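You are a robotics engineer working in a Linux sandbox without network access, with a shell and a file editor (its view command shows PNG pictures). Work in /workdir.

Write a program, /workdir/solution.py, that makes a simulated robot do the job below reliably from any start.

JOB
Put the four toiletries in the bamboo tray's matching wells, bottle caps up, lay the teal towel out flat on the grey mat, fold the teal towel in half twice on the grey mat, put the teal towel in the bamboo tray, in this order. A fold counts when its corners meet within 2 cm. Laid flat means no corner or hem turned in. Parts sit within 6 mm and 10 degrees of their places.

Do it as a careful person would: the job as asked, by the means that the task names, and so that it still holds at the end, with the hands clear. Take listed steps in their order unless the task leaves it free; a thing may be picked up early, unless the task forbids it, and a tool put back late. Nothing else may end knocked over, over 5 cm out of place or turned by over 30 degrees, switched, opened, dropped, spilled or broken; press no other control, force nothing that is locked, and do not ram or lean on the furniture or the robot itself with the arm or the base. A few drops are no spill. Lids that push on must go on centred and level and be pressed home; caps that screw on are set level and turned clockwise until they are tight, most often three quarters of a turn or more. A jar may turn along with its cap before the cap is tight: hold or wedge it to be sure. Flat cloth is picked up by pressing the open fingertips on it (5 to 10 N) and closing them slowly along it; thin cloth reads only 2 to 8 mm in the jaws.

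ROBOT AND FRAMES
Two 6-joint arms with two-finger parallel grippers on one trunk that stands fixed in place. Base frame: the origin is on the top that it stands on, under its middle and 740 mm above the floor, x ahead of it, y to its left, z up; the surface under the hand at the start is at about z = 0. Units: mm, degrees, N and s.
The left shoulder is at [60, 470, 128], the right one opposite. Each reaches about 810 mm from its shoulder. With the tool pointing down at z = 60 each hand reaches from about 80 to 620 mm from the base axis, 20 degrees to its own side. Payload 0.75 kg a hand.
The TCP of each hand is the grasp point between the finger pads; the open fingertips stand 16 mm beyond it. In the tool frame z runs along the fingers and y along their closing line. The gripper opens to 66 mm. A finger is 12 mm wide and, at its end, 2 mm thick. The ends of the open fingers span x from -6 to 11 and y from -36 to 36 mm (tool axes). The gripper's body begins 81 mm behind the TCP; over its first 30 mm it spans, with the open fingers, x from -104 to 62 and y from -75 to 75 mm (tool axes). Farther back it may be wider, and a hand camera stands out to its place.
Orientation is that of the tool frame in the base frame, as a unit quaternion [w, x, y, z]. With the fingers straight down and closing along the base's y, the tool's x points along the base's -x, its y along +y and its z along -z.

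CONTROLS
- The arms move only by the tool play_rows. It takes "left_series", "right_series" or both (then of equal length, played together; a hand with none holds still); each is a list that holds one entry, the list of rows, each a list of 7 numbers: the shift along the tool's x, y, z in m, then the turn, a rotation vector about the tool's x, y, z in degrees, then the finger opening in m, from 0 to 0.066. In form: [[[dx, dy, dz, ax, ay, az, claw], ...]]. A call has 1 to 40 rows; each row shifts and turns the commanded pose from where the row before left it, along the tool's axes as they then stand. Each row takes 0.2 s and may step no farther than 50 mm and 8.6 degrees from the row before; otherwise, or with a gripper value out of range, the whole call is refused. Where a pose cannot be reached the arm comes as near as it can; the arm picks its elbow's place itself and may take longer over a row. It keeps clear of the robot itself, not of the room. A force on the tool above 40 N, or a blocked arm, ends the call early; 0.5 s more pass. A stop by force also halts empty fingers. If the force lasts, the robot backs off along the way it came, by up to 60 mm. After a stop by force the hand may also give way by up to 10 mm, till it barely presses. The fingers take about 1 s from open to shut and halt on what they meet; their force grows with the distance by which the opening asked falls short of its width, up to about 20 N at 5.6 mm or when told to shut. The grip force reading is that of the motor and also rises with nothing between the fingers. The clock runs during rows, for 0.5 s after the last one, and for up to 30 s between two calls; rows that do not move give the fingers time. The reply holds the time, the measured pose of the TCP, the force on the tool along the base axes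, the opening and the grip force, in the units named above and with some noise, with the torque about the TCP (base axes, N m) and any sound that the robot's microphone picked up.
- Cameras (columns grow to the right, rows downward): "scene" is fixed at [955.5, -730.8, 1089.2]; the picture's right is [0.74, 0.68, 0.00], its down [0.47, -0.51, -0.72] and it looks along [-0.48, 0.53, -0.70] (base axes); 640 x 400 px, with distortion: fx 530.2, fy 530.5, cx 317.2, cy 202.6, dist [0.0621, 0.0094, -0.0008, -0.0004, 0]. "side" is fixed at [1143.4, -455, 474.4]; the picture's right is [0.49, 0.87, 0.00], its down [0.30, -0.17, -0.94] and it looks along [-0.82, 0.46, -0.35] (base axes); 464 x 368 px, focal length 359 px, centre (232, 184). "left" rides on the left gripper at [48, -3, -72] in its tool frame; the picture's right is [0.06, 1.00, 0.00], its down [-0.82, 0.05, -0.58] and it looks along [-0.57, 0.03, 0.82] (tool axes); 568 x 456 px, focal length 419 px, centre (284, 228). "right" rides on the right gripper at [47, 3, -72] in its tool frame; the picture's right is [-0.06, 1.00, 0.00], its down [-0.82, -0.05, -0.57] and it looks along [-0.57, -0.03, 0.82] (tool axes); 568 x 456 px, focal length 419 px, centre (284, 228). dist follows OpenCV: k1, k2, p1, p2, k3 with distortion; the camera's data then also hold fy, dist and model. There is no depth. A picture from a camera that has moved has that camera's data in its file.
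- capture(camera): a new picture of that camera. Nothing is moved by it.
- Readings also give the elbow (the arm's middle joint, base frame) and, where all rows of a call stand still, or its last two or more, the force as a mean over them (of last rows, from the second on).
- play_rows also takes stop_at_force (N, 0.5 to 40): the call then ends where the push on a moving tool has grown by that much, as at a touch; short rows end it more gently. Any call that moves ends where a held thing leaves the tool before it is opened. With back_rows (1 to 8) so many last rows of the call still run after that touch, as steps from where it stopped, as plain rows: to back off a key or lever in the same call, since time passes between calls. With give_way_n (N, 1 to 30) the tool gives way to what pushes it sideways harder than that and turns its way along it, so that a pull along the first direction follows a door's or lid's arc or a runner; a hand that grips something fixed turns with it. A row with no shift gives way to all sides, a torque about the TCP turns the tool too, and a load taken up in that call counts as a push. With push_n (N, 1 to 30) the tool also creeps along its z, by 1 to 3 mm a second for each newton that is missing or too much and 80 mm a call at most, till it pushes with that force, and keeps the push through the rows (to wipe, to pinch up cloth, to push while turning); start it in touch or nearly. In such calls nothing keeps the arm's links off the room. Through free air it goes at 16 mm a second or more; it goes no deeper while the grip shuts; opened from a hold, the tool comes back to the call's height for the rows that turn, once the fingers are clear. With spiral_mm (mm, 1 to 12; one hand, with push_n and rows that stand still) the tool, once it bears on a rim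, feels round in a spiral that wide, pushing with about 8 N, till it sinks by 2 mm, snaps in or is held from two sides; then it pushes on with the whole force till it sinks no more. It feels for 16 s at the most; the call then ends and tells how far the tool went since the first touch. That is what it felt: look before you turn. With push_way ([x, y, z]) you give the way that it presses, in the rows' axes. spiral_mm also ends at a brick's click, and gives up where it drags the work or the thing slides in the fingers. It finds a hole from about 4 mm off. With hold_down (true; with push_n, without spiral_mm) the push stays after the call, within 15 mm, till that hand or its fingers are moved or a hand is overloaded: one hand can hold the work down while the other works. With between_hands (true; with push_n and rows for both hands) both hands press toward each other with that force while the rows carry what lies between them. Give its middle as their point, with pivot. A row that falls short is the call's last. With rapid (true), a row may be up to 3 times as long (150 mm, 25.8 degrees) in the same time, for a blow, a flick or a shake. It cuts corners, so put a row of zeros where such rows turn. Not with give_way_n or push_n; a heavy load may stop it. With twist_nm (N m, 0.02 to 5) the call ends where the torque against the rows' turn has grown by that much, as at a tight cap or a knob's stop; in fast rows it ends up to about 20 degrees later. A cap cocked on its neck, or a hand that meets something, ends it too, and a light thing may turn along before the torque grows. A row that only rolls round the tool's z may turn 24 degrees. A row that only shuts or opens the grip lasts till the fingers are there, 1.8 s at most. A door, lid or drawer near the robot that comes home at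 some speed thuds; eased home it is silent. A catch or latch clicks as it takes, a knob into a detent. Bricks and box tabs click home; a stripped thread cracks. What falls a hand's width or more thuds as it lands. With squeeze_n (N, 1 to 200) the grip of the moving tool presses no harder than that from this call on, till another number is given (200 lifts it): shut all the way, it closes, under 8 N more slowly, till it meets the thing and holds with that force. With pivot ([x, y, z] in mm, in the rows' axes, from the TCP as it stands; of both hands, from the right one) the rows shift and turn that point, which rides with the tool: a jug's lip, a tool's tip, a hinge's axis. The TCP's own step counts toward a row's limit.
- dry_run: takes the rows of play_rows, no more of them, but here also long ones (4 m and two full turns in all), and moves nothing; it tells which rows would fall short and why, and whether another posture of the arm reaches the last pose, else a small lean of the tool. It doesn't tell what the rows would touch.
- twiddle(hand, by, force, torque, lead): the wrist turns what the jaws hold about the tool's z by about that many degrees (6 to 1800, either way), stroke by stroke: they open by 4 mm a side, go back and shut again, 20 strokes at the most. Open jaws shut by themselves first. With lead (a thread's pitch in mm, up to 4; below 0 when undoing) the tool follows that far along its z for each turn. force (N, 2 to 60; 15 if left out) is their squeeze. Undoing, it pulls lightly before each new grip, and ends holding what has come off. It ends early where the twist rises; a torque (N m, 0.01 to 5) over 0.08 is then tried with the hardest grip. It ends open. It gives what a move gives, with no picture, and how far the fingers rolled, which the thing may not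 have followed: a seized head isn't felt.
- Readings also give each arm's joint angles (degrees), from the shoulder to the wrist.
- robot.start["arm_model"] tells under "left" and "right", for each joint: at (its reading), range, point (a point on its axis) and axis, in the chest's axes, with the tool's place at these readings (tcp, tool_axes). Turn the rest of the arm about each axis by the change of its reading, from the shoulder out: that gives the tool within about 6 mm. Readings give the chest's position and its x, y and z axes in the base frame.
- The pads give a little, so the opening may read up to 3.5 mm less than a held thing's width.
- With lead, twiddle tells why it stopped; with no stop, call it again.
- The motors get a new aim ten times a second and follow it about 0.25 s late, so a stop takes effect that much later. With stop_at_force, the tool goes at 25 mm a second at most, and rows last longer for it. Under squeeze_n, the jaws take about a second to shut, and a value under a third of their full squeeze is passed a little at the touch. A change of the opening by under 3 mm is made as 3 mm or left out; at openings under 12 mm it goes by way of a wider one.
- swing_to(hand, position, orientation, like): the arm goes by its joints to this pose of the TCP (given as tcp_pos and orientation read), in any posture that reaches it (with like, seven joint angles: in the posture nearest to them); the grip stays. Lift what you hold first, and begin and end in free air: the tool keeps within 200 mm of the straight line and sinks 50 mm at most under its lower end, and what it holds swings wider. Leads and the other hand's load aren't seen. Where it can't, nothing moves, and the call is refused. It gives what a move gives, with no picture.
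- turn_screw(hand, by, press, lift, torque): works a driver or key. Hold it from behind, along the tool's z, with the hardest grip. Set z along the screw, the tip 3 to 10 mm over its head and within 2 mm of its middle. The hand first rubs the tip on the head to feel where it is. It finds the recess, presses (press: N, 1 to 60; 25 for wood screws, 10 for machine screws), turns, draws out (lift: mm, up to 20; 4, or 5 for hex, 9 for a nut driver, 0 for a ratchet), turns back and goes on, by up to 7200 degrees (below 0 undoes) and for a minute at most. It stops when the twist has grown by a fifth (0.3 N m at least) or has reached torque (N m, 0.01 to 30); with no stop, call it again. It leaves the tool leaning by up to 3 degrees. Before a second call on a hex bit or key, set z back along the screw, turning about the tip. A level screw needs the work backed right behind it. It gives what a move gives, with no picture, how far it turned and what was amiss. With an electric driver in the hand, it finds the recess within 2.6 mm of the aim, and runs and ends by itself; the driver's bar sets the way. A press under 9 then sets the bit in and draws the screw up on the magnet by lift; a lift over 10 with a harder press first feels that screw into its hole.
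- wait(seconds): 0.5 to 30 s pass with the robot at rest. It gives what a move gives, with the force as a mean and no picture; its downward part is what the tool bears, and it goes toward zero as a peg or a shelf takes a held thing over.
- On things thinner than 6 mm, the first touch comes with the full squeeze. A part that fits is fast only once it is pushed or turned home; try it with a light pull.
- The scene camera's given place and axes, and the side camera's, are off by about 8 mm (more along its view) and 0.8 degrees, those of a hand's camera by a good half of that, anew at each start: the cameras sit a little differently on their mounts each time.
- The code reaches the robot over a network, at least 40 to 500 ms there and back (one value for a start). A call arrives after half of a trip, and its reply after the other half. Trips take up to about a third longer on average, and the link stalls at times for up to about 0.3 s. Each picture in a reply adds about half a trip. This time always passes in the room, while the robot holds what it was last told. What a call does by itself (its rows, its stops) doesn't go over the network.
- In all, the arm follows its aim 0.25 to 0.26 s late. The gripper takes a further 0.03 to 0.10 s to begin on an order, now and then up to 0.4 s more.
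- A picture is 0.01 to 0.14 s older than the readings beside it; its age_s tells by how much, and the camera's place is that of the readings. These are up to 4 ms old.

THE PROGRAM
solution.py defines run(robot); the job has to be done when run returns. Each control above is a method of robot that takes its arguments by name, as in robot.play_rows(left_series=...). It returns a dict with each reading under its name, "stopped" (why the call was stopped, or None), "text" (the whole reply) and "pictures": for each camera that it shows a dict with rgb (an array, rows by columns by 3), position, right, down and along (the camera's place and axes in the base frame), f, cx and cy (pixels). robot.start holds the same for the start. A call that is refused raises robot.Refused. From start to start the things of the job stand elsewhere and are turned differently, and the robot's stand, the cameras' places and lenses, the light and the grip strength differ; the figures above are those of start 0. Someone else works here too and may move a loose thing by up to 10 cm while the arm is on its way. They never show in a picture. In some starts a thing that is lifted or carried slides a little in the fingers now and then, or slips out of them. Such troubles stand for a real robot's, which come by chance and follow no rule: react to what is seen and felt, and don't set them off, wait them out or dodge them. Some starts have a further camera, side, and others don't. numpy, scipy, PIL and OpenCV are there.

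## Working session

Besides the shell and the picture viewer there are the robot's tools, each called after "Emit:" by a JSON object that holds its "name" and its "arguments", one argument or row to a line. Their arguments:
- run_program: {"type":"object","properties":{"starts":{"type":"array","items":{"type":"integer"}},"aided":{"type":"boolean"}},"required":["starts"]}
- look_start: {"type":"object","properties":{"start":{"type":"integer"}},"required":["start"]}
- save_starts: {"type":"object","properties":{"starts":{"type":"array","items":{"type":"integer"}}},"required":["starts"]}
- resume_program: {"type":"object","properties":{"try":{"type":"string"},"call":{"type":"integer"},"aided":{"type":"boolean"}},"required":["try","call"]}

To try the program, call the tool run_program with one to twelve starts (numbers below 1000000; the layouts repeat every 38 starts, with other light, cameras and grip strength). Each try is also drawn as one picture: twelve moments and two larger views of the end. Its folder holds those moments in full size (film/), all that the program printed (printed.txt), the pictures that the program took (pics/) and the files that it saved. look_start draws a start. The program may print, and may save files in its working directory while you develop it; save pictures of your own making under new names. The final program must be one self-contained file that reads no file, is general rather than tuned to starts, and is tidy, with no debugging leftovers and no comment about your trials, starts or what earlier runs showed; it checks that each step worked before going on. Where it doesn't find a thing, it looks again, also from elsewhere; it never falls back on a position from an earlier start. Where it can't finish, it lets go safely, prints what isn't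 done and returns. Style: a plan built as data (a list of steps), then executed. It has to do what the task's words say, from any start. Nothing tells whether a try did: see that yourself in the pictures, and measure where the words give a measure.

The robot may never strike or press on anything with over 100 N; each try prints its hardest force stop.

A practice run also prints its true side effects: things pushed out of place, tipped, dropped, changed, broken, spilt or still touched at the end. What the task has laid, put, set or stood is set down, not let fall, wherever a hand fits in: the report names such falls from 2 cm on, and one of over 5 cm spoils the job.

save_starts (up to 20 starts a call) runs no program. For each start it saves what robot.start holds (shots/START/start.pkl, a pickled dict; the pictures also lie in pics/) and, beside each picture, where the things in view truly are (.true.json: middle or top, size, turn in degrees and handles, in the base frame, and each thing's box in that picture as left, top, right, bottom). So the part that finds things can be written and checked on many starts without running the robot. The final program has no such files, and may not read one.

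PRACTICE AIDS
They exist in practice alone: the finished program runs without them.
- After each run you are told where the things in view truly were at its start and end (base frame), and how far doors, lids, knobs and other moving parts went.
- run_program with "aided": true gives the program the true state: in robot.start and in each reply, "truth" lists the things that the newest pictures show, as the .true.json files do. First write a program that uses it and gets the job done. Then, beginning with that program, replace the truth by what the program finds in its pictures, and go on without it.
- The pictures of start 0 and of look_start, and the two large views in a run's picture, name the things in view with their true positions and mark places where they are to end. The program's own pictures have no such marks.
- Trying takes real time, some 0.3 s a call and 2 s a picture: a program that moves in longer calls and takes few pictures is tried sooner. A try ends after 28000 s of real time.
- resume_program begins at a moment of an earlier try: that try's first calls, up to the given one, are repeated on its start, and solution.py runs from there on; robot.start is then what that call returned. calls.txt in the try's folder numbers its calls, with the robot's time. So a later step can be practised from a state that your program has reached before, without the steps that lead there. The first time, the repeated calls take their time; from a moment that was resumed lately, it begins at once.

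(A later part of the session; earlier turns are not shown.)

Emit:
{"name": "run_program", "arguments": {
  "starts": [1038,1039,1040,1041,1042,1043,1044,1045,1046,1047,1048,1049]
}}

```text
start 1038: the program ran to its end; ended at 929 s after 498 calls; force stops 0; side effects: none; picture: runs/042_start1038/film.png
truly, at the start (base frame, mm): boxed soap middle [522.0, 299.0, 11.0], turned -1.0 degrees; toothpaste carton middle [570.0, 363.0, 38.0], turned 164.0 degrees; little shampoo bottle middle [579.0, 417.0, 39.0], turned -163.0 degrees; little shampoo bottle middle [509.0, 385.0, 39.0], turned -173.0 degrees; teal towel middle [328.0, -377.0, 20.0], its own corners [[341.0, -417.0, 3.0], [249.0, -453.0, 5.0], [346.0, -240.0, 3.0], [463.0, -390.0, 3.0]], 32% lying open; grey mat top [385.0, -30.0, 0.0], turned 90.0 degrees; bamboo tray top [338.0, 391.0, 6.0], turned 90.0 degrees; bamboo tray middle [338.0, 360.0, 12.0], turned 90.0 degrees
truly, at the end (base frame, mm): boxed soap middle [422.0, 258.0, 27.0], turned -90.0 degrees; toothpaste carton middle [347.0, 258.0, 44.0], turned 91.0 degrees; little shampoo bottle middle [292.0, 258.0, 45.0], turned 122.0 degrees; little shampoo bottle middle [236.0, 259.0, 45.0], turned 113.0 degrees; teal towel middle [346.0, 393.0, 21.0], its own corners [[246.0, 328.0, 26.0], [245.0, 332.0, 19.0], [245.0, 327.0, 14.0], [247.0, 330.0, 9.0]], 25% lying open; grey mat top [385.0, -30.0, 0.0], turned 90.0 degrees; bamboo tray top [338.0, 391.0, 6.0], turned 90.0 degrees; bamboo tray middle [338.0, 360.0, 12.0], turned 90.0 degrees
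done: find the mat and the tray
done: put the toiletries in their wells
lay the towel out flat on the mat: the right hand has no hold on the towel
lay the towel out flat on the mat: the fingers hold more than one layer
lay the towel out flat on the mat: the fingers hold more than one layer
done: lay the towel out flat on the mat
done: fold the towel in half
done: fold the towel in half again
done: put the towel in the tray
done: leave the toiletries in their wells
the job is done

start 1039: the program ran to its end; ended at 547 s after 316 calls; force stops 0; side effects: none; picture: runs/042_start1039/film.png
truly, at the start (base frame, mm): boxed soap middle [555.0, 222.0, 11.0], turned -180.0 degrees; toothpaste carton middle [534.0, 308.0, 38.0], turned -19.0 degrees; little shampoo bottle middle [551.0, 422.0, 39.0], turned -107.0 degrees; little shampoo bottle middle [561.0, 492.0, 39.0], turned 123.0 degrees; teal towel middle [414.0, -422.0, 20.0], its own corners [[439.0, -445.0, 2.0], [372.0, -528.0, 14.0], [358.0, -302.0, 3.0], [548.0, -373.0, 3.0]], 33% lying open; grey mat top [385.0, -30.0, 0.0], turned 90.0 degrees; bamboo tray top [338.0, 391.0, 6.0], turned 90.0 degrees; bamboo tray middle [338.0, 360.0, 12.0], turned 90.0 degrees
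truly, at the end (base frame, mm): boxed soap middle [423.0, 259.0, 27.0], turned 90.0 degrees; toothpaste carton middle [346.0, 258.0, 44.0], turned -90.0 degrees; little shampoo bottle middle [237.0, 257.0, 45.0], turned -136.0 degrees; little shampoo bottle middle [294.0, 258.0, 45.0], turned 93.0 degrees; teal towel middle [338.0, 393.0, 21.0], its own corners [[242.0, 326.0, 9.0], [237.0, 326.0, 14.0], [238.0, 325.0, 20.0], [244.0, 322.0, 35.0]], 25% lying open; grey mat top [385.0, -30.0, 0.0], turned 90.0 degrees; bamboo tray top [338.0, 391.0, 6.0], turned 90.0 degrees; bamboo tray middle [338.0, 360.0, 12.0], turned 90.0 degrees
done: find the mat and the tray
done: put the toiletries in their wells
done: lay the towel out flat on the mat
done: fold the towel in half
done: fold the towel in half again
done: put the towel in the tray
done: leave the toiletries in their wells
the job is done

start 1040: the program ran to its end; ended at 1197 s after 534 calls; force stops 0; side effects: none; picture: runs/042_start1040/film.png
truly, at the start (base frame, mm): boxed soap middle [548.0, 263.0, 11.0], turned -179.0 degrees; toothpaste carton middle [512.0, 335.0, 38.0], turned -106.0 degrees; little shampoo bottle middle [569.0, 342.0, 39.0], turned -5.0 degrees; little shampoo bottle middle [540.0, 421.0, 39.0], turned -162.0 degrees; teal towel middle [420.0, -324.0, 20.0], its own corners [[441.0, -356.0, 2.0], [377.0, -429.0, 8.0], [354.0, -182.0, 3.0], [546.0, -299.0, 3.0]], 33% lying open; grey mat top [385.0, -30.0, 0.0], turned 90.0 degrees; bamboo tray top [338.0, 391.0, 6.0], turned 90.0 degrees; bamboo tray middle [338.0, 360.0, 12.0], turned 90.0 degrees
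truly, at the end (base frame, mm): boxed soap middle [423.0, 259.0, 27.0], turned 90.0 degrees; toothpaste carton middle [347.0, 259.0, 44.0], turned -90.0 degrees; little shampoo bottle middle [237.0, 258.0, 45.0], turned -36.0 degrees; little shampoo bottle middle [294.0, 259.0, 45.0], turned 152.0 degrees; teal towel middle [335.0, 393.0, 22.0], its own corners [[238.0, 319.0, 9.0], [235.0, 321.0, 14.0], [246.0, 317.0, 21.0], [249.0, 317.0, 32.0]], 25% lying open; grey mat top [385.0, -30.0, 0.0], turned 90.0 degrees; bamboo tray top [338.0, 391.0, 6.0], turned 90.0 degrees; bamboo tray middle [338.0, 360.0, 12.0], turned 90.0 degrees
done: find the mat and the tray
put the toiletries in their wells: the fingers did not close on the soap
done: put the toiletries in their wells
lay the towel out flat on the mat: the fingers hold more than one layer
done: lay the towel out flat on the mat
to do again: lay the towel out flat on the mat
done: lay the towel out flat on the mat
done: fold the towel in half
done: fold the towel in half again
done: put the towel in the tray
done: leave the toiletries in their wells
the job is done

start 1041: the program ran to its end; ended at 785 s after 402 calls; force stops 0; side effects: none; picture: runs/042_start1041/film.png
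truly, at the start (base frame, mm): boxed soap middle [558.0, 245.0, 11.0], turned 129.0 degrees; toothpaste carton middle [535.0, 377.0, 38.0], turned -65.0 degrees; little shampoo bottle middle [541.0, 574.0, 39.0], turned -134.0 degrees; little shampoo bottle middle [551.0, 453.0, 39.0], turned -52.0 degrees; teal towel middle [368.0, -375.0, 20.0], its own corners [[407.0, -400.0, 3.0], [326.0, -482.0, 14.0], [319.0, -255.0, 3.0], [500.0, -320.0, 3.0]], 32% lying open; grey mat top [385.0, -30.0, 0.0], turned 90.0 degrees; bamboo tray top [338.0, 391.0, 6.0], turned 90.0 degrees; bamboo tray middle [338.0, 360.0, 12.0], turned 90.0 degrees
truly, at the end (base frame, mm): boxed soap middle [421.0, 259.0, 27.0], turned 90.0 degrees; toothpaste carton middle [346.0, 259.0, 44.0], turned -90.0 degrees; little shampoo bottle middle [293.0, 258.0, 45.0], turned 136.0 degrees; little shampoo bottle middle [237.0, 259.0, 45.0], turned -96.0 degrees; teal towel middle [336.0, 390.0, 21.0], its own corners [[241.0, 319.0, 9.0], [240.0, 316.0, 15.0], [241.0, 317.0, 22.0], [245.0, 314.0, 30.0]], 25% lying open; grey mat top [385.0, -30.0, 0.0], turned 90.0 degrees; bamboo tray top [338.0, 391.0, 6.0], turned 90.0 degrees; bamboo tray middle [338.0, 360.0, 12.0], turned 90.0 degrees
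done: find the mat and the tray
done: put the toiletries in their wells
done: lay the towel out flat on the mat
done: fold the towel in half
done: fold the towel in half again
done: put the towel in the tray
done: leave the toiletries in their wells
the job is done

start 1042: the program ran to its end; ended at 555 s after 345 calls; force stops 0; side effects: none; picture: runs/042_start1042/film.png
truly, at the start (base frame, mm): boxed soap middle [571.0, 288.0, 11.0], turned -166.0 degrees; toothpaste carton middle [597.0, 462.0, 38.0], turned -74.0 degrees; little shampoo bottle middle [620.0, 177.0, 39.0], turned 121.0 degrees; little shampoo bottle middle [561.0, 383.0, 39.0], turned 68.0 degrees; teal towel middle [479.0, -379.0, 20.0], its own corners [[504.0, -406.0, 3.0], [422.0, -474.0, 7.0], [441.0, -225.0, 3.0], [621.0, -367.0, 3.0]], 32% lying open; grey mat top [435.0, -30.0, 0.0], turned 90.0 degrees; bamboo tray top [388.0, 391.0, 6.0], turned 90.0 degrees; bamboo tray middle [388.0, 360.0, 12.0], turned 90.0 degrees
truly, at the end (base frame, mm): boxed soap middle [472.0, 258.0, 27.0], turned 90.0 degrees; toothpaste carton middle [397.0, 259.0, 44.0], turned -90.0 degrees; little shampoo bottle middle [634.0, 209.0, 15.0], turned 158.0 degrees; little shampoo bottle middle [287.0, 258.0, 45.0], turned 23.0 degrees; teal towel middle [479.0, -379.0, 20.0], its own corners [[504.0, -406.0, 3.0], [422.0, -474.0, 7.0], [441.0, -225.0, 3.0], [621.0, -367.0, 3.0]], 32% lying open; grey mat top [435.0, -30.0, 0.0], turned 90.0 degrees; bamboo tray top [388.0, 391.0, 6.0], turned 90.0 degrees; bamboo tray middle [388.0, 360.0, 12.0], turned 90.0 degrees
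done: find the mat and the tray
put the toiletries in their wells: stopped in row 6 (left hand): the held thing left the tool; the commanded pose is now the measured one
put the toiletries in their wells: the hand finds no hold on the shampoo
put the toiletries in their wells: the hand finds no hold on the shampoo
put the toiletries in their wells: the hand finds no hold on the shampoo
put the toiletries in their wells: the hand finds no hold on the shampoo
put the toiletries in their wells: the hand finds no hold on the shampoo
put the toiletries in their wells: the hand finds no hold on the shampoo
put the toiletries in their wells: the hand finds no hold on the shampoo
put the toiletries in their wells: the hand finds no hold on the shampoo
put the toiletries in their wells: the hand finds no hold on the shampoo
put the toiletries in their wells: the hand finds no hold on the shampoo
not done: put the toiletries in their wells; lay the towel out flat on the mat; fold the towel in half; fold the towel in half again; put the towel in the tray; leave the toiletries in their wells

start 1043: the program ran to its end; ended at 506 s after 282 calls; force stops 0; side effects: none; picture: runs/042_start1043/film.png
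truly, at the start (base frame, mm): boxed soap middle [573.0, 166.0, 11.0], turned 67.0 degrees; toothpaste carton middle [598.0, 327.0, 38.0], turned -10.0 degrees; little shampoo bottle middle [593.0, 430.0, 39.0], turned -84.0 degrees; little shampoo bottle middle [615.0, 261.0, 39.0], turned -2.0 degrees; teal towel middle [383.0, -447.0, 20.0], its own corners [[409.0, -480.0, 3.0], [339.0, -554.0, 7.0], [323.0, -324.0, 3.0], [531.0, -405.0, 3.0]], 36% lying open; grey mat top [435.0, -80.0, 0.0], turned 90.0 degrees; bamboo tray top [388.0, 341.0, 6.0], turned 90.0 degrees; bamboo tray middle [388.0, 310.0, 12.0], turned 90.0 degrees
truly, at the end (base frame, mm): boxed soap middle [471.0, 207.0, 27.0], turned -90.0 degrees; toothpaste carton middle [397.0, 208.0, 44.0], turned -90.0 degrees; little shampoo bottle middle [342.0, 208.0, 45.0], turned -117.0 degrees; little shampoo bottle middle [286.0, 209.0, 45.0], turned -17.0 degrees; teal towel middle [388.0, 345.0, 21.0], its own corners [[293.0, 275.0, 9.0], [288.0, 279.0, 12.0], [289.0, 273.0, 18.0], [291.0, 275.0, 28.0]], 25% lying open; grey mat top [435.0, -80.0, 0.0], turned 90.0 degrees; bamboo tray top [388.0, 341.0, 6.0], turned 90.0 degrees; bamboo tray middle [388.0, 310.0, 12.0], turned 90.0 degrees
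done: find the mat and the tray
done: put the toiletries in their wells
done: lay the towel out flat on the mat
done: fold the towel in half
done: fold the towel in half again
done: put the towel in the tray
done: leave the toiletries in their wells
the job is done

start 1044: the program ran to its end; ended at 442 s after 281 calls; force stops 0; side effects: none; picture: runs/042_start1044/film.png
truly, at the start (base frame, mm): boxed soap middle [590.0, 323.0, 11.0], turned -71.0 degrees; toothpaste carton middle [564.0, 557.0, 38.0], turned -123.0 degrees; little shampoo bottle middle [568.0, 424.0, 39.0], turned 43.0 degrees; little shampoo bottle middle [627.0, 421.0, 39.0], turned -91.0 degrees; teal towel middle [460.0, -328.0, 20.0], its own corners [[494.0, -359.0, 3.0], [412.0, -432.0, 10.0], [410.0, -202.0, 3.0], [600.0, -278.0, 3.0]], 33% lying open; grey mat top [435.0, 20.0, 0.0], turned 90.0 degrees; bamboo tray top [388.0, 441.0, 6.0], turned 90.0 degrees; bamboo tray middle [388.0, 410.0, 12.0], turned 90.0 degrees
truly, at the end (base frame, mm): boxed soap middle [474.0, 309.0, 27.0], turned -90.0 degrees; toothpaste carton middle [396.0, 309.0, 44.0], turned -90.0 degrees; little shampoo bottle middle [286.0, 309.0, 45.0], turned 43.0 degrees; little shampoo bottle middle [343.0, 309.0, 45.0], turned -107.0 degrees; teal towel middle [392.0, 445.0, 21.0], its own corners [[299.0, 373.0, 9.0], [292.0, 372.0, 13.0], [298.0, 371.0, 23.0], [304.0, 370.0, 31.0]], 25% lying open; grey mat top [435.0, 20.0, 0.0], turned 90.0 degrees; bamboo tray top [388.0, 441.0, 6.0], turned 90.0 degrees; bamboo tray middle [388.0, 410.0, 12.0], turned 90.0 degrees
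done: find the mat and the tray
done: put the toiletries in their wells
done: lay the towel out flat on the mat
done: fold the towel in half
done: fold the towel in half again
done: put the towel in the tray
done: leave the toiletries in their wells
the job is done

start 1045: the program ran to its end; ended at 492 s after 284 calls; force stops 0; side effects: none; picture: runs/042_start1045/film.png
truly, at the start (base frame, mm): boxed soap middle [538.0, 274.0, 11.0], turned -163.0 degrees; toothpaste carton middle [549.0, 423.0, 38.0], turned -18.0 degrees; little shampoo bottle middle [559.0, 560.0, 39.0], turned -107.0 degrees; little shampoo bottle middle [378.0, 626.0, 39.0], turned 42.0 degrees; teal towel middle [346.0, -261.0, 19.0], its own corners [[379.0, -282.0, 2.0], [318.0, -373.0, 10.0], [296.0, -141.0, 3.0], [473.0, -186.0, 3.0]], 33% lying open; grey mat top [385.0, 20.0, 0.0], turned 90.0 degrees; bamboo tray top [338.0, 441.0, 6.0], turned 90.0 degrees; bamboo tray middle [338.0, 410.0, 12.0], turned 90.0 degrees
truly, at the end (base frame, mm): boxed soap middle [421.0, 309.0, 27.0], turned 90.0 degrees; toothpaste carton middle [346.0, 308.0, 44.0], turned -90.0 degrees; little shampoo bottle middle [236.0, 309.0, 45.0], turned -153.0 degrees; little shampoo bottle middle [294.0, 308.0, 45.0], turned -49.0 degrees; teal towel middle [339.0, 443.0, 20.0], its own corners [[238.0, 373.0, 9.0], [237.0, 378.0, 14.0], [239.0, 382.0, 21.0], [247.0, 372.0, 27.0]], 25% lying open; grey mat top [385.0, 20.0, 0.0], turned 90.0 degrees; bamboo tray top [338.0, 441.0, 6.0], turned 90.0 degrees; bamboo tray middle [338.0, 410.0, 12.0], turned 90.0 degrees
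done: find the mat and the tray
done: put the toiletries in their wells
done: lay the towel out flat on the mat
done: fold the towel in half
done: fold the towel in half again
done: put the towel in the tray
done: leave the toiletries in their wells
the job is done

start 1046: the program ran to its end; ended at 555 s after 299 calls; force stops 0; side effects: none; picture: runs/042_start1046/film.png
truly, at the start (base frame, mm): boxed soap middle [569.0, 210.0, 11.0], turned -12.0 degrees; toothpaste carton middle [573.0, 290.0, 38.0], turned 55.0 degrees; little shampoo bottle middle [591.0, 417.0, 39.0], turned 145.0 degrees; little shampoo bottle middle [561.0, 483.0, 39.0], turned 151.0 degrees; teal towel middle [461.0, -415.0, 21.0], its own corners [[496.0, -434.0, 3.0], [441.0, -525.0, 9.0], [397.0, -298.0, 3.0], [582.0, -345.0, 3.0]], 31% lying open; grey mat top [435.0, -80.0, 0.0], turned 90.0 degrees; bamboo tray top [388.0, 341.0, 6.0], turned 90.0 degrees; bamboo tray middle [388.0, 310.0, 12.0], turned 90.0 degrees
truly, at the end (base frame, mm): boxed soap middle [472.0, 209.0, 27.0], turned -89.0 degrees; toothpaste carton middle [396.0, 209.0, 44.0], turned 90.0 degrees; little shampoo bottle middle [286.0, 210.0, 45.0], turned 115.0 degrees; little shampoo bottle middle [343.0, 208.0, 45.0], turned 61.0 degrees; teal towel middle [389.0, 345.0, 21.0], its own corners [[289.0, 278.0, 9.0], [285.0, 282.0, 13.0], [288.0, 280.0, 19.0], [293.0, 277.0, 31.0]], 25% lying open; grey mat top [435.0, -80.0, 0.0], turned 90.0 degrees; bamboo tray top [388.0, 341.0, 6.0], turned 90.0 degrees; bamboo tray middle [388.0, 310.0, 12.0], turned 90.0 degrees
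done: find the mat and the tray
done: put the toiletries in their wells
done: lay the towel out flat on the mat
done: fold the towel in half
done: fold the towel in half again
done: put the towel in the tray
done: leave the toiletries in their wells
the job is done

start 1047: the program ran to its end; ended at 769 s after 373 calls; force stops 0; side effects: none; picture: runs/042_start1047/film.png
truly, at the start (base frame, mm): boxed soap middle [604.0, 229.0, 11.0], turned 127.0 degrees; toothpaste carton middle [572.0, 313.0, 38.0], turned 72.0 degrees; little shampoo bottle middle [508.0, 560.0, 39.0], turned -158.0 degrees; little shampoo bottle middle [599.0, 508.0, 39.0], turned 91.0 degrees; teal towel middle [459.0, -411.0, 21.0], its own corners [[496.0, -436.0, 3.0], [427.0, -521.0, 13.0], [416.0, -291.0, 3.0], [595.0, -363.0, 3.0]], 31% lying open; grey mat top [435.0, -30.0, 0.0], turned 90.0 degrees; bamboo tray top [388.0, 391.0, 6.0], turned 90.0 degrees; bamboo tray middle [388.0, 360.0, 12.0], turned 90.0 degrees
truly, at the end (base frame, mm): boxed soap middle [472.0, 261.0, 27.0], turned 91.0 degrees; toothpaste carton middle [397.0, 263.0, 44.0], turned 91.0 degrees; little shampoo bottle middle [345.0, 260.0, 45.0], turned 113.0 degrees; little shampoo bottle middle [287.0, 261.0, 45.0], turned 76.0 degrees; teal towel middle [388.0, 395.0, 20.0], its own corners [[289.0, 324.0, 9.0], [287.0, 327.0, 14.0], [286.0, 331.0, 20.0], [297.0, 322.0, 28.0]], 25% lying open; grey mat top [435.0, -30.0, 0.0], turned 90.0 degrees; bamboo tray top [387.0, 394.0, 6.0], turned 91.0 degrees; bamboo tray middle [388.0, 363.0, 12.0], turned 91.0 degrees
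done: find the mat and the tray
done: put the toiletries in their wells
lay the towel out flat on the mat: the fingers hold more than one layer
done: lay the towel out flat on the mat
done: fold the towel in half
done: fold the towel in half again
done: put the towel in the tray
done: leave the toiletries in their wells
the job is done

start 1048: the program ran to its end; ended at 545 s after 277 calls; force stops 0; side effects: none; picture: runs/042_start1048/film.png
truly, at the start (base frame, mm): boxed soap middle [543.0, 278.0, 11.0], turned -138.0 degrees; toothpaste carton middle [511.0, 497.0, 38.0], turned -110.0 degrees; little shampoo bottle middle [442.0, 582.0, 39.0], turned 46.0 degrees; little shampoo bottle middle [538.0, 359.0, 39.0], turned -111.0 degrees; teal towel middle [424.0, -343.0, 20.0], its own corners [[451.0, -366.0, 3.0], [388.0, -448.0, 8.0], [359.0, -223.0, 3.0], [555.0, -296.0, 3.0]], 31% lying open; grey mat top [385.0, -30.0, 0.0], turned 90.0 degrees; bamboo tray top [338.0, 391.0, 6.0], turned 90.0 degrees; bamboo tray middle [338.0, 360.0, 12.0], turned 90.0 degrees
truly, at the end (base frame, mm): boxed soap middle [422.0, 259.0, 27.0], turned -90.0 degrees; toothpaste carton middle [346.0, 259.0, 44.0], turned -90.0 degrees; little shampoo bottle middle [293.0, 258.0, 45.0], turned 46.0 degrees; little shampoo bottle middle [236.0, 259.0, 45.0], turned -142.0 degrees; teal towel middle [341.0, 392.0, 23.0], its own corners [[245.0, 322.0, 9.0], [239.0, 331.0, 13.0], [245.0, 332.0, 21.0], [245.0, 328.0, 28.0]], 24% lying open; grey mat top [385.0, -30.0, 0.0], turned 90.0 degrees; bamboo tray top [338.0, 391.0, 6.0], turned 90.0 degrees; bamboo tray middle [338.0, 360.0, 12.0], turned 90.0 degrees
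done: find the mat and the tray
done: put the toiletries in their wells
done: lay the towel out flat on the mat
done: fold the towel in half
done: fold the towel in half again
done: put the towel in the tray
done: leave the toiletries in their wells
the job is done

start 1049: the program ran to its end; ended at 771 s after 405 calls; force stops 1, the hardest at 40 N; side effects: none; picture: runs/042_start1049/film.png
truly, at the start (base frame, mm): boxed soap middle [590.0, 233.0, 11.0], turned -174.0 degrees; toothpaste carton middle [599.0, 332.0, 38.0], turned -179.0 degrees; little shampoo bottle middle [566.0, 477.0, 39.0], turned 104.0 degrees; little shampoo bottle middle [583.0, 401.0, 39.0], turned -91.0 degrees; teal towel middle [391.0, -408.0, 20.0], its own corners [[404.0, -452.0, 3.0], [308.0, -484.0, 8.0], [391.0, -258.0, 3.0], [525.0, -431.0, 3.0]], 34% lying open; grey mat top [435.0, -80.0, 0.0], turned 90.0 degrees; bamboo tray top [388.0, 341.0, 6.0], turned 90.0 degrees; bamboo tray middle [388.0, 310.0, 12.0], turned 90.0 degrees
truly, at the end (base frame, mm): boxed soap middle [471.0, 209.0, 27.0], turned 90.0 degrees; toothpaste carton middle [397.0, 208.0, 44.0], turned 90.0 degrees; little shampoo bottle middle [343.0, 208.0, 45.0], turned 104.0 degrees; little shampoo bottle middle [287.0, 208.0, 45.0], turned -121.0 degrees; teal towel middle [389.0, 342.0, 21.0], its own corners [[292.0, 271.0, 22.0], [295.0, 271.0, 36.0], [297.0, 271.0, 9.0], [292.0, 275.0, 15.0]], 25% lying open; grey mat top [435.0, -80.0, 0.0], turned 90.0 degrees; bamboo tray top [388.0, 341.0, 6.0], turned 90.0 degrees; bamboo tray middle [388.0, 310.0, 12.0], turned 90.0 degrees
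done: find the mat and the tray
done: put the toiletries in their wells
lay the towel out flat on the mat: stopped in row 5 (right hand): the force on the tool passed its limit at 40 N (the readings are from after the stop); the commanded pose is now the measured one
done: lay the towel out flat on the mat
to do again: lay the towel out flat on the mat
lay the towel out flat on the mat: the fingers hold more than one layer
lay the towel out flat on the mat: the right hand has no hold on the towel
done: lay the towel out flat on the mat
done: fold the towel in half
done: fold the towel in half again
done: put the towel in the tray
done: leave the toiletries in their wells
the job is done
```

View /workdir/runs/042_start1042/film.png

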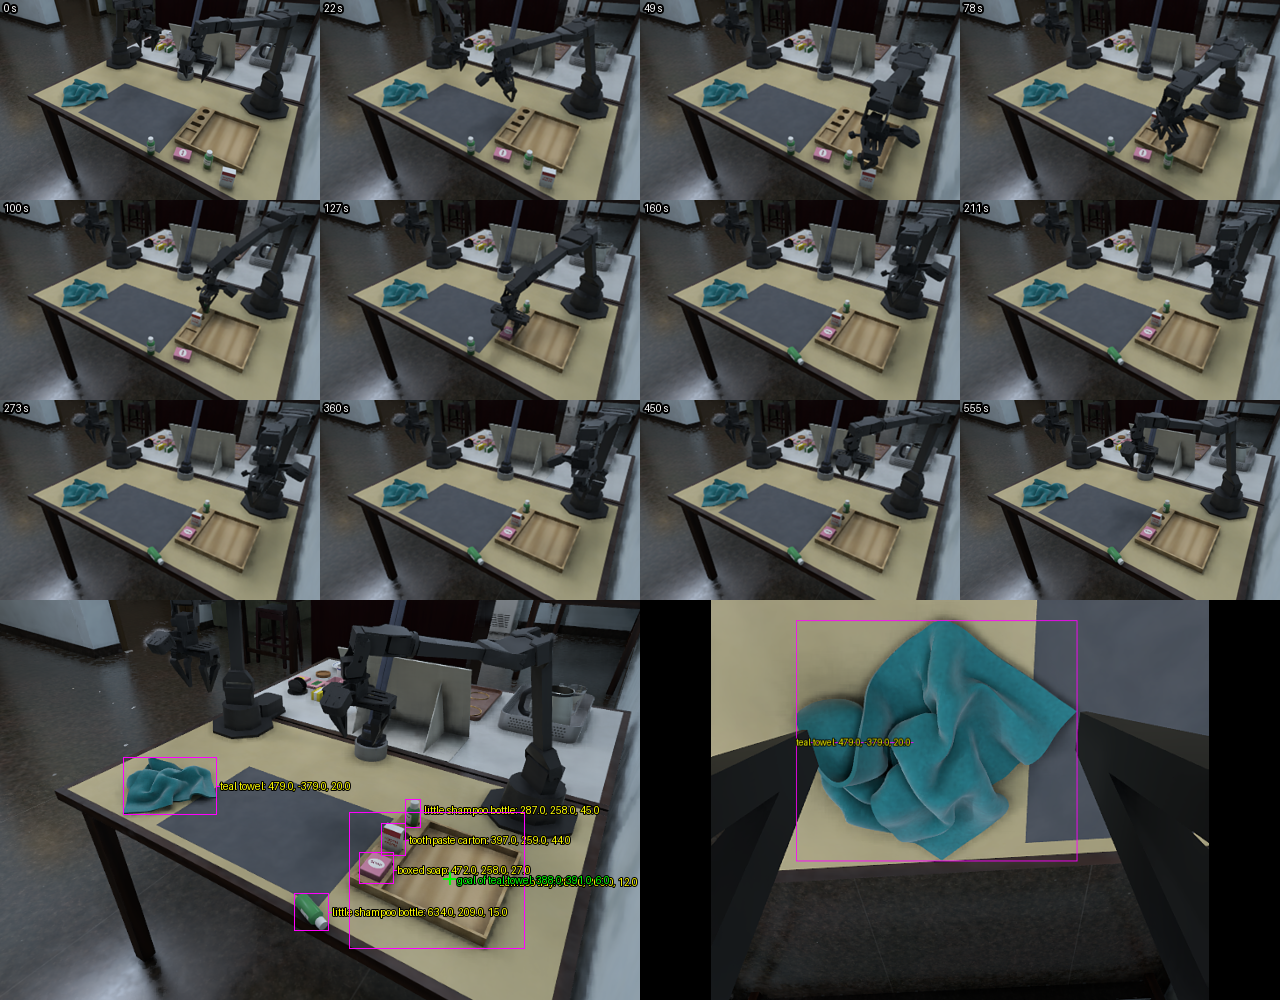

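```bash
cd /workdir; cat src/60_toiletries.py
```

```text
# ---------------------------------------------------------------- putting the toiletries in

# Where the left hand looks for toiletries from: x and y from the tray's middle, height of the fingertips, yaw and lean.
WELLS_VIEW = (-100, -100, 200, 0, -10)
SEARCH_VIEWS = [[WELLS_VIEW, (70, -130, 220, 0, 10), (70, -10, 220, 0, 10), (70, 70, 220, 35, 8), (20, 100, 220, 85, 5)],
                [(-60, 100, 220, 100, 0), (120, 130, 200, 140, -10), (0, 120, 230, -90, -10), (130, -40, 200, -80, -5),
                 (0, -120, 230, -90, 0), (-60, -230, 220, 0, -5)]]
SPARE_SPOTS = [(0, 140), (0, 60), (-70, 140), (70, 170)]  # from the mat's middle
OVER_THINGS = 108.0
GOOD_MATCH, SURE_MATCH = 0.55, 0.77


@dataclass(eq=False)
class Transfer:
    """A way to move a thing: the tool's pose in the thing's frame, and the thing's goal in the tray's frame."""
    thing: Thing
    grasp: np.ndarray
    opening: float
    cost: float
    goal: np.ndarray = None
    well: np.ndarray = None


class Toiletries:
    """Finds the toiletries and moves them into their wells with the left hand."""

    def __init__(self, rig, survey):
        self.rig, self.survey, self.arm = rig, survey, rig.arms["left"]
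        self.things, self.stale = [], True

    def well_of(self, thing):
        local = inverse(self.survey.tray) @ thing.pose
        turned = 0 if thing.kind.round else abs(wrapped(heading(local[:, 0]), 180))
        if thing.upright and turned < 8 and abs(local[2, 3] - thing.kind.floor) < 4:
            return next((well for well in thing.kind.wells if length(local[:2, 3] - well[:2]) < 5), None)
        return None

    def loose(self):
        return [thing for thing in self.things if self.well_of(thing) is None]

    def others(self, thing):
        return [other for other in self.things if other is not thing]

    def missing(self, kind):
        return len(kind.wells) - sum(thing.kind is kind for thing in self.things)

    # ------------------------------------------------------------ moving among them

    def travel(self, goal, heights=(OVER_THINGS,), load=None, opening=None, speed=200.0):
        """Takes the hand to a pose by the first way that is clear: straight or round by the towel's bay, low or high."""
        arm, tray = self.arm, self.survey.tray
        points = hand_points(max(arm.opening, opening or 0, arm.gap))
        if load:
            points = np.r_[points, carry(inverse(arm.pose) @ load.pose, load.outline())]
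        ways = []
        for height, route in itertools.product(heights, ([], [0], [1], [0, 1])):
            try:
                ends = [arm.raised(tool, max(height, (tool @ TIP)[2, 3])) for tool in (arm.pose, goal)]
                bay = at_height(carry(tray, [30, 25, 0]), min((tool @ TIP)[2, 3] for tool in ends))
                way = ends[:1] + [arm.leant(bay, ends[k][:3, :3]) for k in route] + ends[1:]
                room = min(clearance(carry(arm.true_pose(joints), points), self.others(load), tray) for joints in arm.track(way)[12:])
            except Failed:
                continue
            ways.append((room, way))
            if room >= 8:
                break
        if not ways:
            raise Failed("there is no way for the left hand")
        self.move(max(ways, key=lambda pair: pair[0])[1] + [goal], speed=speed, openings=opening and {"left": opening})

    def move(self, way, **options):
        stopped = self.rig.move({"left": way}, rest=1, **options)
        if stopped:
            raise Failed(stopped)

    def look_from(self, x, y, z, yaw, lean):
        self.travel(self.arm.leant(self.survey.tray[:3, 3] + [x, y, z], pointing(yaw, lean)), opening=OPEN)
        return self.rig.look("left")

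    # ------------------------------------------------------------ finding them

    def look_round(self, places, views=()):
        """Adds the views from some places to others, and measures the tray anew."""
        views = [*views, *(self.look_from(*place) for place in places)]
        if not self.follow_tray(views, 20 * len(views)):
            self.survey.find_tray(self.rig.look("scene"))
            self.follow_tray(views, 0)
        return views

    def find(self):
        """Looks about until all four are found, in their wells or elsewhere."""
        views = []
        for places in SEARCH_VIEWS:
            views = self.look_round(places, views)
            self.things = []
            for kind, well in ((kind, well) for kind in KINDS for well in kind.wells):
                thing, score = self.seated(kind, well, views)
                if score > GOOD_MATCH and self.well_of(thing) is well:
                    self.things.append(thing)
            for fallen, kind in itertools.product((False, True)[:1 + (len(views) > len(places))], KINDS):
                self.things += self.recognise(kind, views, fallen) if self.missing(kind) else []
            if not any(self.missing(kind) for kind in KINDS):
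                self.stale = False
                return
        raise Failed("not found: " + ", ".join(kind.name for kind in KINDS if self.missing(kind)))

    def recognise(self, kind, views, fallen):
        """The things of a kind that are still missing, as far as the views show them."""
        sightings = [(place, view) for view in views for place in badges(kind, view, fallen, self.things)
                     if TABLE_AREA[0][0] < place[0] < TABLE_AREA[1][0] and abs(place[1]) < TABLE_AREA[1][1]]
        if kind is CARTON and not fallen:
            sightings += [(place, None) for place in white_posts(views, self.things)]
        apart, found = 45 if fallen else 12, []
        while sightings:
            near = max(([pair for pair in sightings if length(pair[0] - place) < apart] for place, _ in sightings), key=len)
            sightings = [pair for pair in sightings if all(pair is not other for other in near)]
            place = np.mean([place for place, _ in near], axis=0)
            on_tray = np.abs(carry(inverse(self.survey.tray), place)[:2]).max() < TRAY_HALF
            shown = sorted({view for _, view in near}, key=lambda view: length(view.pose[:3, 3] - place))[:3] if fallen else views
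            for level in (TRAY_FLOOR, TRAY_RIM) if on_tray else (0,):
                frames = resting_poses(kind, place + UP * level, fallen)
                found.append(locate(kind, frames, 34 if fallen else 16, shown, self.things, 5.0 if fallen else 3.0))
        result = []
        for thing, score in sorted(found, key=lambda pair: -pair[1]):
            note("  cand", kind.name, fallen, thing.middle, round(thing.pose[2, 2], 2), score)
            needed = SURE_MATCH if fallen or thing.pose[2, 3] > 3 else GOOD_MATCH + 0.1
            if score > needed and all(other.distance(thing.middle) > 5 for other in self.things + result):
                result.append(thing)
        return result[:self.missing(kind)]

    def seated(self, kind, well, views):
        """The thing that stands in a well, and how well the views bear that out."""
        frame = shifted(self.survey.tray @ flat_pose(*well[:2], 0), UP * kind.floor)
        frame, score = refine(kind, frame, np.eye(3), [2, 2, 2, 2, 2, 0.01 if kind.round else 2], views, self.things)
        colour, height = kind.badge
        ring = carry(frame, rings((min(kind.size[:2]) / 2 - 1, height)))
        coloured = max(np.mean(view.at(view.paint[colour], view.project(ring)) & view.inside(view.project(ring))) for view in views)
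        return Thing(kind, frame), score * (coloured > 0.15 or kind is CARTON)

    def follow_tray(self, views, enough):
        """Measures the tray anew, and with it what stands in it, if the views show enough of its edges."""
        tray, agreeing = sight_tray(self.survey.tray, views, self.things, [6, 6, 0.5, 1], [22, 14, 7, 3, 2])
        note("follow", tray[:2, 3] - self.survey.tray[:2, 3], agreeing)
        if agreeing >= enough:
            seated, before = [thing for thing in self.things if self.well_of(thing) is not None], self.survey.tray
            self.survey.tray_place = np.r_[tray[:2, 3], heading(tray[:, 0])]
            for thing in seated:
                thing.pose = self.survey.tray @ inverse(before) @ thing.pose
        return agreeing >= enough

    # ------------------------------------------------------------ choosing what to do

    def grasps(self, thing, leans):
        """The grasps with a level closing line that the hand can take on a thing without touching anything else."""
        kind, axes = thing.kind, thing.pose[:3, :3]
        if thing.upright:
            point, yaws = carry(thing.pose, UP * kind.grip_height), heading(axes[:, 0]) + np.array(kind.grip_yaws)
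        else:
            longest = axes[:, np.argmax(length(axes[:2].T) * kind.size)]
            point, yaws = thing.middle + 8 * axes[:, 2] * (kind is not SOAP), heading(longest) + np.array([0, 180])
            point[2] = max(point[2] - 8, carry(thing.pose, thing.outline())[:, 2].min() + 5)
        for yaw, lean in itertools.product(yaws, leans):
            wanted = pose(pointing(yaw, lean), point + UP * abs(lean) / 12 * (not thing.upright)) @ inverse(TIP)
            try:
                tool = self.arm.leant((wanted @ TIP)[:3, 3], wanted[:3, :3], most=8)
            except Failed:
                continue
            opening = min(OPEN, thing.width(wanted) + 2 * FINGER_ROOM)
            room = clearance(carry(tool, hand_points(opening)), self.others(thing), self.survey.tray)
            if room > 1:
                cost = (-3 * min(room, 18) + 0.5 * abs(lean) + 2 * length(turn_of(tool[:3, :3].T @ wanted[:3, :3]))
                        + 0.05 * abs(np.degrees(self.arm.solve(tool)[5] - self.arm.joints[5])) + 0.8 * (thing.width(wanted) - min(kind.size[:2])))
                yield Transfer(thing, inverse(thing.pose) @ wanted, opening, cost), room

    def with_goals(self, transfer, goals, well=None):
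        """The transfer with each of these goals at which the hand can set the thing down."""
        arm, tray, thing = self.arm, self.survey.tray, transfer.thing
        roll = arm.solve(self.grasp_pose(transfer))[5]
        for goal in goals:
            tool = tray @ goal @ transfer.grasp
            joints = [arm.solve(shifted(tool, UP * z)) for z in (0, 35)]
            if all(values is not None for values in joints):
                points = carry(tool, hand_points(transfer.opening))
                room = min([other.distance(points).min() for other in self.others(thing)] + [14])
                if well is None:
                    room = min(room, clearance(np.r_[points, carry(tray @ goal, thing.outline()) + UP * 5], self.others(thing), tray))
                cost = (-3 * room + 0.05 * abs(np.degrees(joints[0][5] - roll)) + 0.5 * max(0, np.degrees(max(abs(roll), abs(joints[0][5]))) - 150)
                        + 0.1 * length(thing.middle - carry(tray, goal[:3, 3])))
                if room > 3:
                    yield Transfer(thing, transfer.grasp, transfer.opening, transfer.cost + cost, goal, well)

    def spare_goals(self, thing, rotation):
        """Poses, in the tray's frame, in which a thing may rest on a spare spot of the mat, tipped as by this rotation."""
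        tipped = Thing(thing.kind, pose(rotation, np.zeros(3))).resting()
        return [inverse(self.survey.tray) @ self.survey.mat @ flat_pose(x, y, yaw) @ shifted(tipped.pose, -at_height(tipped.middle, 0))
                for x, y in SPARE_SPOTS for yaw in range(0, 360, 30)]

    def into_well(self, thing):
        taken = [self.well_of(other) for other in self.things]
        well = next(well for well in thing.kind.wells if all(well is not other for other in taken))
        for transfer, room in self.grasps(thing, (0, -8, 8, 16, 24)) if thing.upright else []:
            yaws = np.arange(0, 360, 90) - heading(-transfer.grasp[:, 0]) if thing.kind.round else (0, 180)
            if room > 3 or thing.kind is SOAP:
                yield from self.with_goals(transfer, [shifted(flat_pose(*well[:2], yaw), UP * thing.kind.floor) for yaw in yaws], well)

    def stood_up(self, thing):
        for transfer, _ in self.grasps(thing, (0, -12, 12, -24, 24, -34, 34, -42, 42, -50, 50)):
            if abs(transfer.grasp[2, 1]) < 0.2:
                yield from self.with_goals(transfer, self.spare_goals(thing, np.eye(3)))

    def moved_aside(self, thing):
        for transfer, _ in self.grasps(thing, (0, -12, 12, -24, 24)):
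            for option in self.with_goals(transfer, self.spare_goals(thing, thing.pose[:3, :3])):
                placed = Thing(thing.kind, self.survey.tray @ option.goal)
                option.cost += 60 * abs(unit(at_height(placed.middle - self.arm.shoulder, 0)) @ placed.pose[:3, 2])
                yield option

    def choose(self):
        """The best next transfer: into a well, else upright onto the mat, else just to where there is room."""
        for ways in (self.into_well, self.stood_up, self.moved_aside):
            best = min((transfer for thing in self.loose() for transfer in ways(thing)), key=lambda transfer: transfer.cost, default=None)
            if best:
                note("choose", ways.__name__, best.thing.kind.name, (self.grasp_pose(best) @ TIP)[:3, 3], self.grasp_pose(best)[:3, 2], round(best.cost))
                return best
        raise Failed("the hand finds no hold on the " + self.loose()[0].kind.name)

    # ------------------------------------------------------------ taking and setting down

    def grasp_pose(self, transfer):
        wanted = transfer.thing.pose @ transfer.grasp
        return self.arm.leant((wanted @ TIP)[:3, 3], wanted[:3, :3], most=12)

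    def pick(self, transfer):
        """Looks at a thing from close by, takes it and checks the grip; gives its pose in the tool frame."""
        arm, thing = self.arm, transfer.thing
        above = arm.raised(self.grasp_pose(transfer), OVER_THINGS + max(0, thing.pose[2, 3] - 10))
        back = arm.raised(shifted(above, 25 * unit(at_height(above[:3, 0], 0))), (above @ TIP)[2, 3])
        self.travel(back if clearance(carry(back, hand_points(OPEN)), self.others(thing), self.survey.tray) > 12 else above, opening=OPEN)
        view = self.rig.look("left")
        if view.inside(view.project(thing.middle), 10):
            turns = range(-12, 13, 4) if thing.upright and not thing.kind.round else [0]
            seen, score = locate(thing.kind, [thing.pose @ flat_pose(0, 0, yaw) for yaw in turns], 9, [view], self.others(thing), width=4.0)
            note("close", thing.kind.name, seen.middle - thing.middle, score)
            if score < GOOD_MATCH:
                raise Failed(f"the {thing.kind.name} is no longer where it was seen")
            thing.pose = seen.pose if thing.upright else shifted(thing.pose, at_height(seen.middle - thing.middle, 0))
        tool, top = self.grasp_pose(transfer), carry(thing.pose, thing.outline())[:, 2].max()
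        self.move([above, arm.raised(tool, top + 18)], speed=120, openings={"left": transfer.opening})
        self.move(arm.raised(tool, (tool @ TIP)[2, 3] + 8), speed=55)
        self.move(tool, speed=30)
        note("at", arm.pose[:3, 3] - tool[:3, 3])
        self.rig.grip({"left": 0}, 0.6)
        note("grip", arm.gap, thing.width(tool))
        if not min(thing.kind.size) - 4.5 < arm.gap < thing.width(thing.pose @ transfer.grasp) + (1.5 if thing.upright else 6):
            raise Failed(f"the fingers did not close on the {thing.kind.name}")
        held = inverse(arm.pose) @ thing.pose
        held = pose(turn(np.degrees(np.cross(held[:3, :3] @ transfer.grasp[:3, 1], [0, 1, 0]))), np.zeros(3)) @ held
        held[1, 3] -= Thing(thing.kind, held).middle[1]
        thing.pose = arm.pose @ held
        return held

    def measure_hold(self, thing, held, view):
        """The thing's pose in the tool frame as the hand's camera shows it, even if it has slid or turned in the fingers."""
        tool, kind = self.arm.pose, thing.kind
        if self.arm.gap < min(kind.size) - 6:
            raise Failed(f"the {kind.name} has slipped out of the fingers")
        spread = [3, 1, 3, 0.7, 4, 0.7]
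        frame, score = refine(kind, tool @ held, tool[:3, :3], spread, [view], reaches=(10, 5, 3, 2))
        for angles, enough, lead in (([0], 0.88, 0.03), (range(-36, 37, 4), 0.72, 0.15)):
            if score < enough:
                tipped = [tool @ nudge([0, 0, 0, 0, angle, 0]) @ held for angle in angles]
                guesses = search(kind, tipped, tool[:3, :3].T[[0, 2]], 22, [view], 6.0)[:3]
                other = max((refine(kind, guess, tool[:3, :3], spread, [view], reaches=(10, 5, 3, 2)) for guess in guesses), key=lambda pair: pair[1])
                frame, score = other if other[1] > score + lead else (frame, score)
        note("hold", (inverse(tool) @ frame)[:3, 3] - held[:3, 3], turn_of((inverse(tool) @ frame @ inverse(held))[:3, :3]), score)
        thing.pose = frame if score > 0.45 else tool @ held
        return inverse(tool) @ thing.pose

    def carry_to(self, transfer, held, height):
        """Carries the held thing, as low as the way allows, until it hangs over its goal with its lowest point at a height."""
        thing = transfer.thing
        thing.pose = self.arm.pose @ held
        tool = Thing(thing.kind, self.survey.tray @ transfer.goal).resting(height).pose @ inverse(held)
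        hanging = max(self.arm.tip[2, 3] - carry(thing.pose, thing.outline())[:, 2].min(), (tool @ TIP)[2, 3] - height)
        self.travel(tool, [hanging + TRAY_RIM + 14, hanging + OVER_THINGS - 10], load=thing, speed=130)

    def let_go(self):
        self.rig.grip({"left": min(OPEN, self.arm.gap + 12)}, 0.6)
        tool = self.arm.pose
        self.move([self.arm.raised(tool, (tool @ TIP)[2, 3] + 25), self.arm.raised(tool, max(OVER_THINGS, (tool @ TIP)[2, 3] + 25))], speed=100)
        self.rig.grip({"left": OPEN})

    def set_aside(self, transfer, held):
        """Sets the held thing down on the mat."""
        thing = transfer.thing
        self.carry_to(transfer, held, 20)
        held = self.measure_hold(thing, held, self.rig.look("left"))
        for height in (6, 0.5):
            self.move(Thing(thing.kind, self.survey.tray @ transfer.goal).resting(height).pose @ inverse(held), speed=30)
        thing.pose = self.survey.tray @ transfer.goal
        self.let_go()
        self.stale = not thing.upright

    def line_up(self, transfer, held, offset):
        """Comes down in steps to just over the well, by what the camera shows of the thing and the tray."""
        tray = self.survey.tray
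        for height, look in ((12, True), (7, True), (4.5, False), (2.5, False)):
            if look:
                view = self.rig.look("left")
                held = self.measure_hold(transfer.thing, held, view)
                tray = sight_tray(tray, [view], self.things, [1.5, 1.5, 0.7, 0.4], [12, 6, 3, 2])[0]
                note("tray", carry(tray, transfer.well) - carry(self.survey.tray, transfer.well))
            seat = shifted(tray @ transfer.goal, [*offset, 0]) @ inverse(held)
            self.move(shifted(seat, UP * (TRAY_RIM + height - transfer.thing.kind.floor)), speed=25)
        note("lined", (self.arm.pose @ held)[:3, 3] - (seat @ held)[:3, 3] - UP * (TRAY_RIM + height - transfer.thing.kind.floor))
        return held, seat

    def set_in(self, transfer, held):
        """Lowers the held thing into its well, feeling whether it enters, and checks that it stands there."""
        arm, thing, kind = self.arm, transfer.thing, transfer.thing.kind
        self.carry_to(transfer, held, TRAY_RIM + 20)
        for offset in [(0, 0), (0, 0), (1.5, 0.7), (-1.5, -0.7)]:
            held, seat = self.line_up(transfer, held, offset)
            lowest = max(0.5, TRAY_RIM + 1.5 - (seat @ TIP)[2, 3])
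            entered = shifted(seat, UP * max(lowest, TRAY_RIM - 8 - kind.floor))
            self.rig.move({"left": entered}, speed=20, rest=1)
            foot = (entered @ held)[:3, 3]
            held = self.measure_hold(thing, held, self.rig.look("left"))
            short = (arm.pose @ held)[:3, 3] - foot
            note("entered", short)
            if short[2] < 3.5 and length(short[:2]) < 3.5:
                break
            self.move(shifted(seat, UP * (TRAY_RIM + 18 - kind.floor)), speed=40)
        else:
            spare = Transfer(thing, inverse(held), transfer.opening, 0)
            thing.pose = arm.pose @ held
            for option in sorted(self.with_goals(spare, self.spare_goals(thing, np.eye(3))), key=lambda option: option.cost)[:1]:
                self.set_aside(option, held)
            raise Failed(f"the {kind.name} does not go into its well")
        self.rig.move({"left": shifted(seat, UP * lowest)}, speed=30, rest=1)
        thing.pose = self.survey.tray @ transfer.goal
        self.let_go()
        view = self.rig.look("left")
        self.follow_tray([view], 30)
        self.things.remove(thing)
        seen, score = self.seated(kind, transfer.well, [view])
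        self.things.append(seen)
        note("seated", seen.pose[:3, 3] - thing.pose[:3, 3], turn_of(seen.pose[:3, :3]), score)
        if score < GOOD_MATCH or self.well_of(seen) is None:
            raise Failed(f"the {kind.name} is not seen in its well")

    # ------------------------------------------------------------ steps of the plan

    def move_one(self):
        """Puts a thing in its well, or else sets it down where it can be gripped better."""
        transfer = self.choose()
        (self.set_aside if transfer.well is None else self.set_in)(transfer, self.pick(transfer))

    def are_in(self):
        if self.stale:
            self.find()
            note("found", *[f"{thing.kind.name} {thing.middle.round()} {thing.pose[2, 2]:.1f} {self.well_of(thing) is not None}" for thing in self.things])
        return not self.loose()

    def are_still_in(self):
        self.stale = True
        return self.are_in()

    def release(self):
        self.stale = True
        if self.arm.opening < OPEN:
            self.let_go()
```

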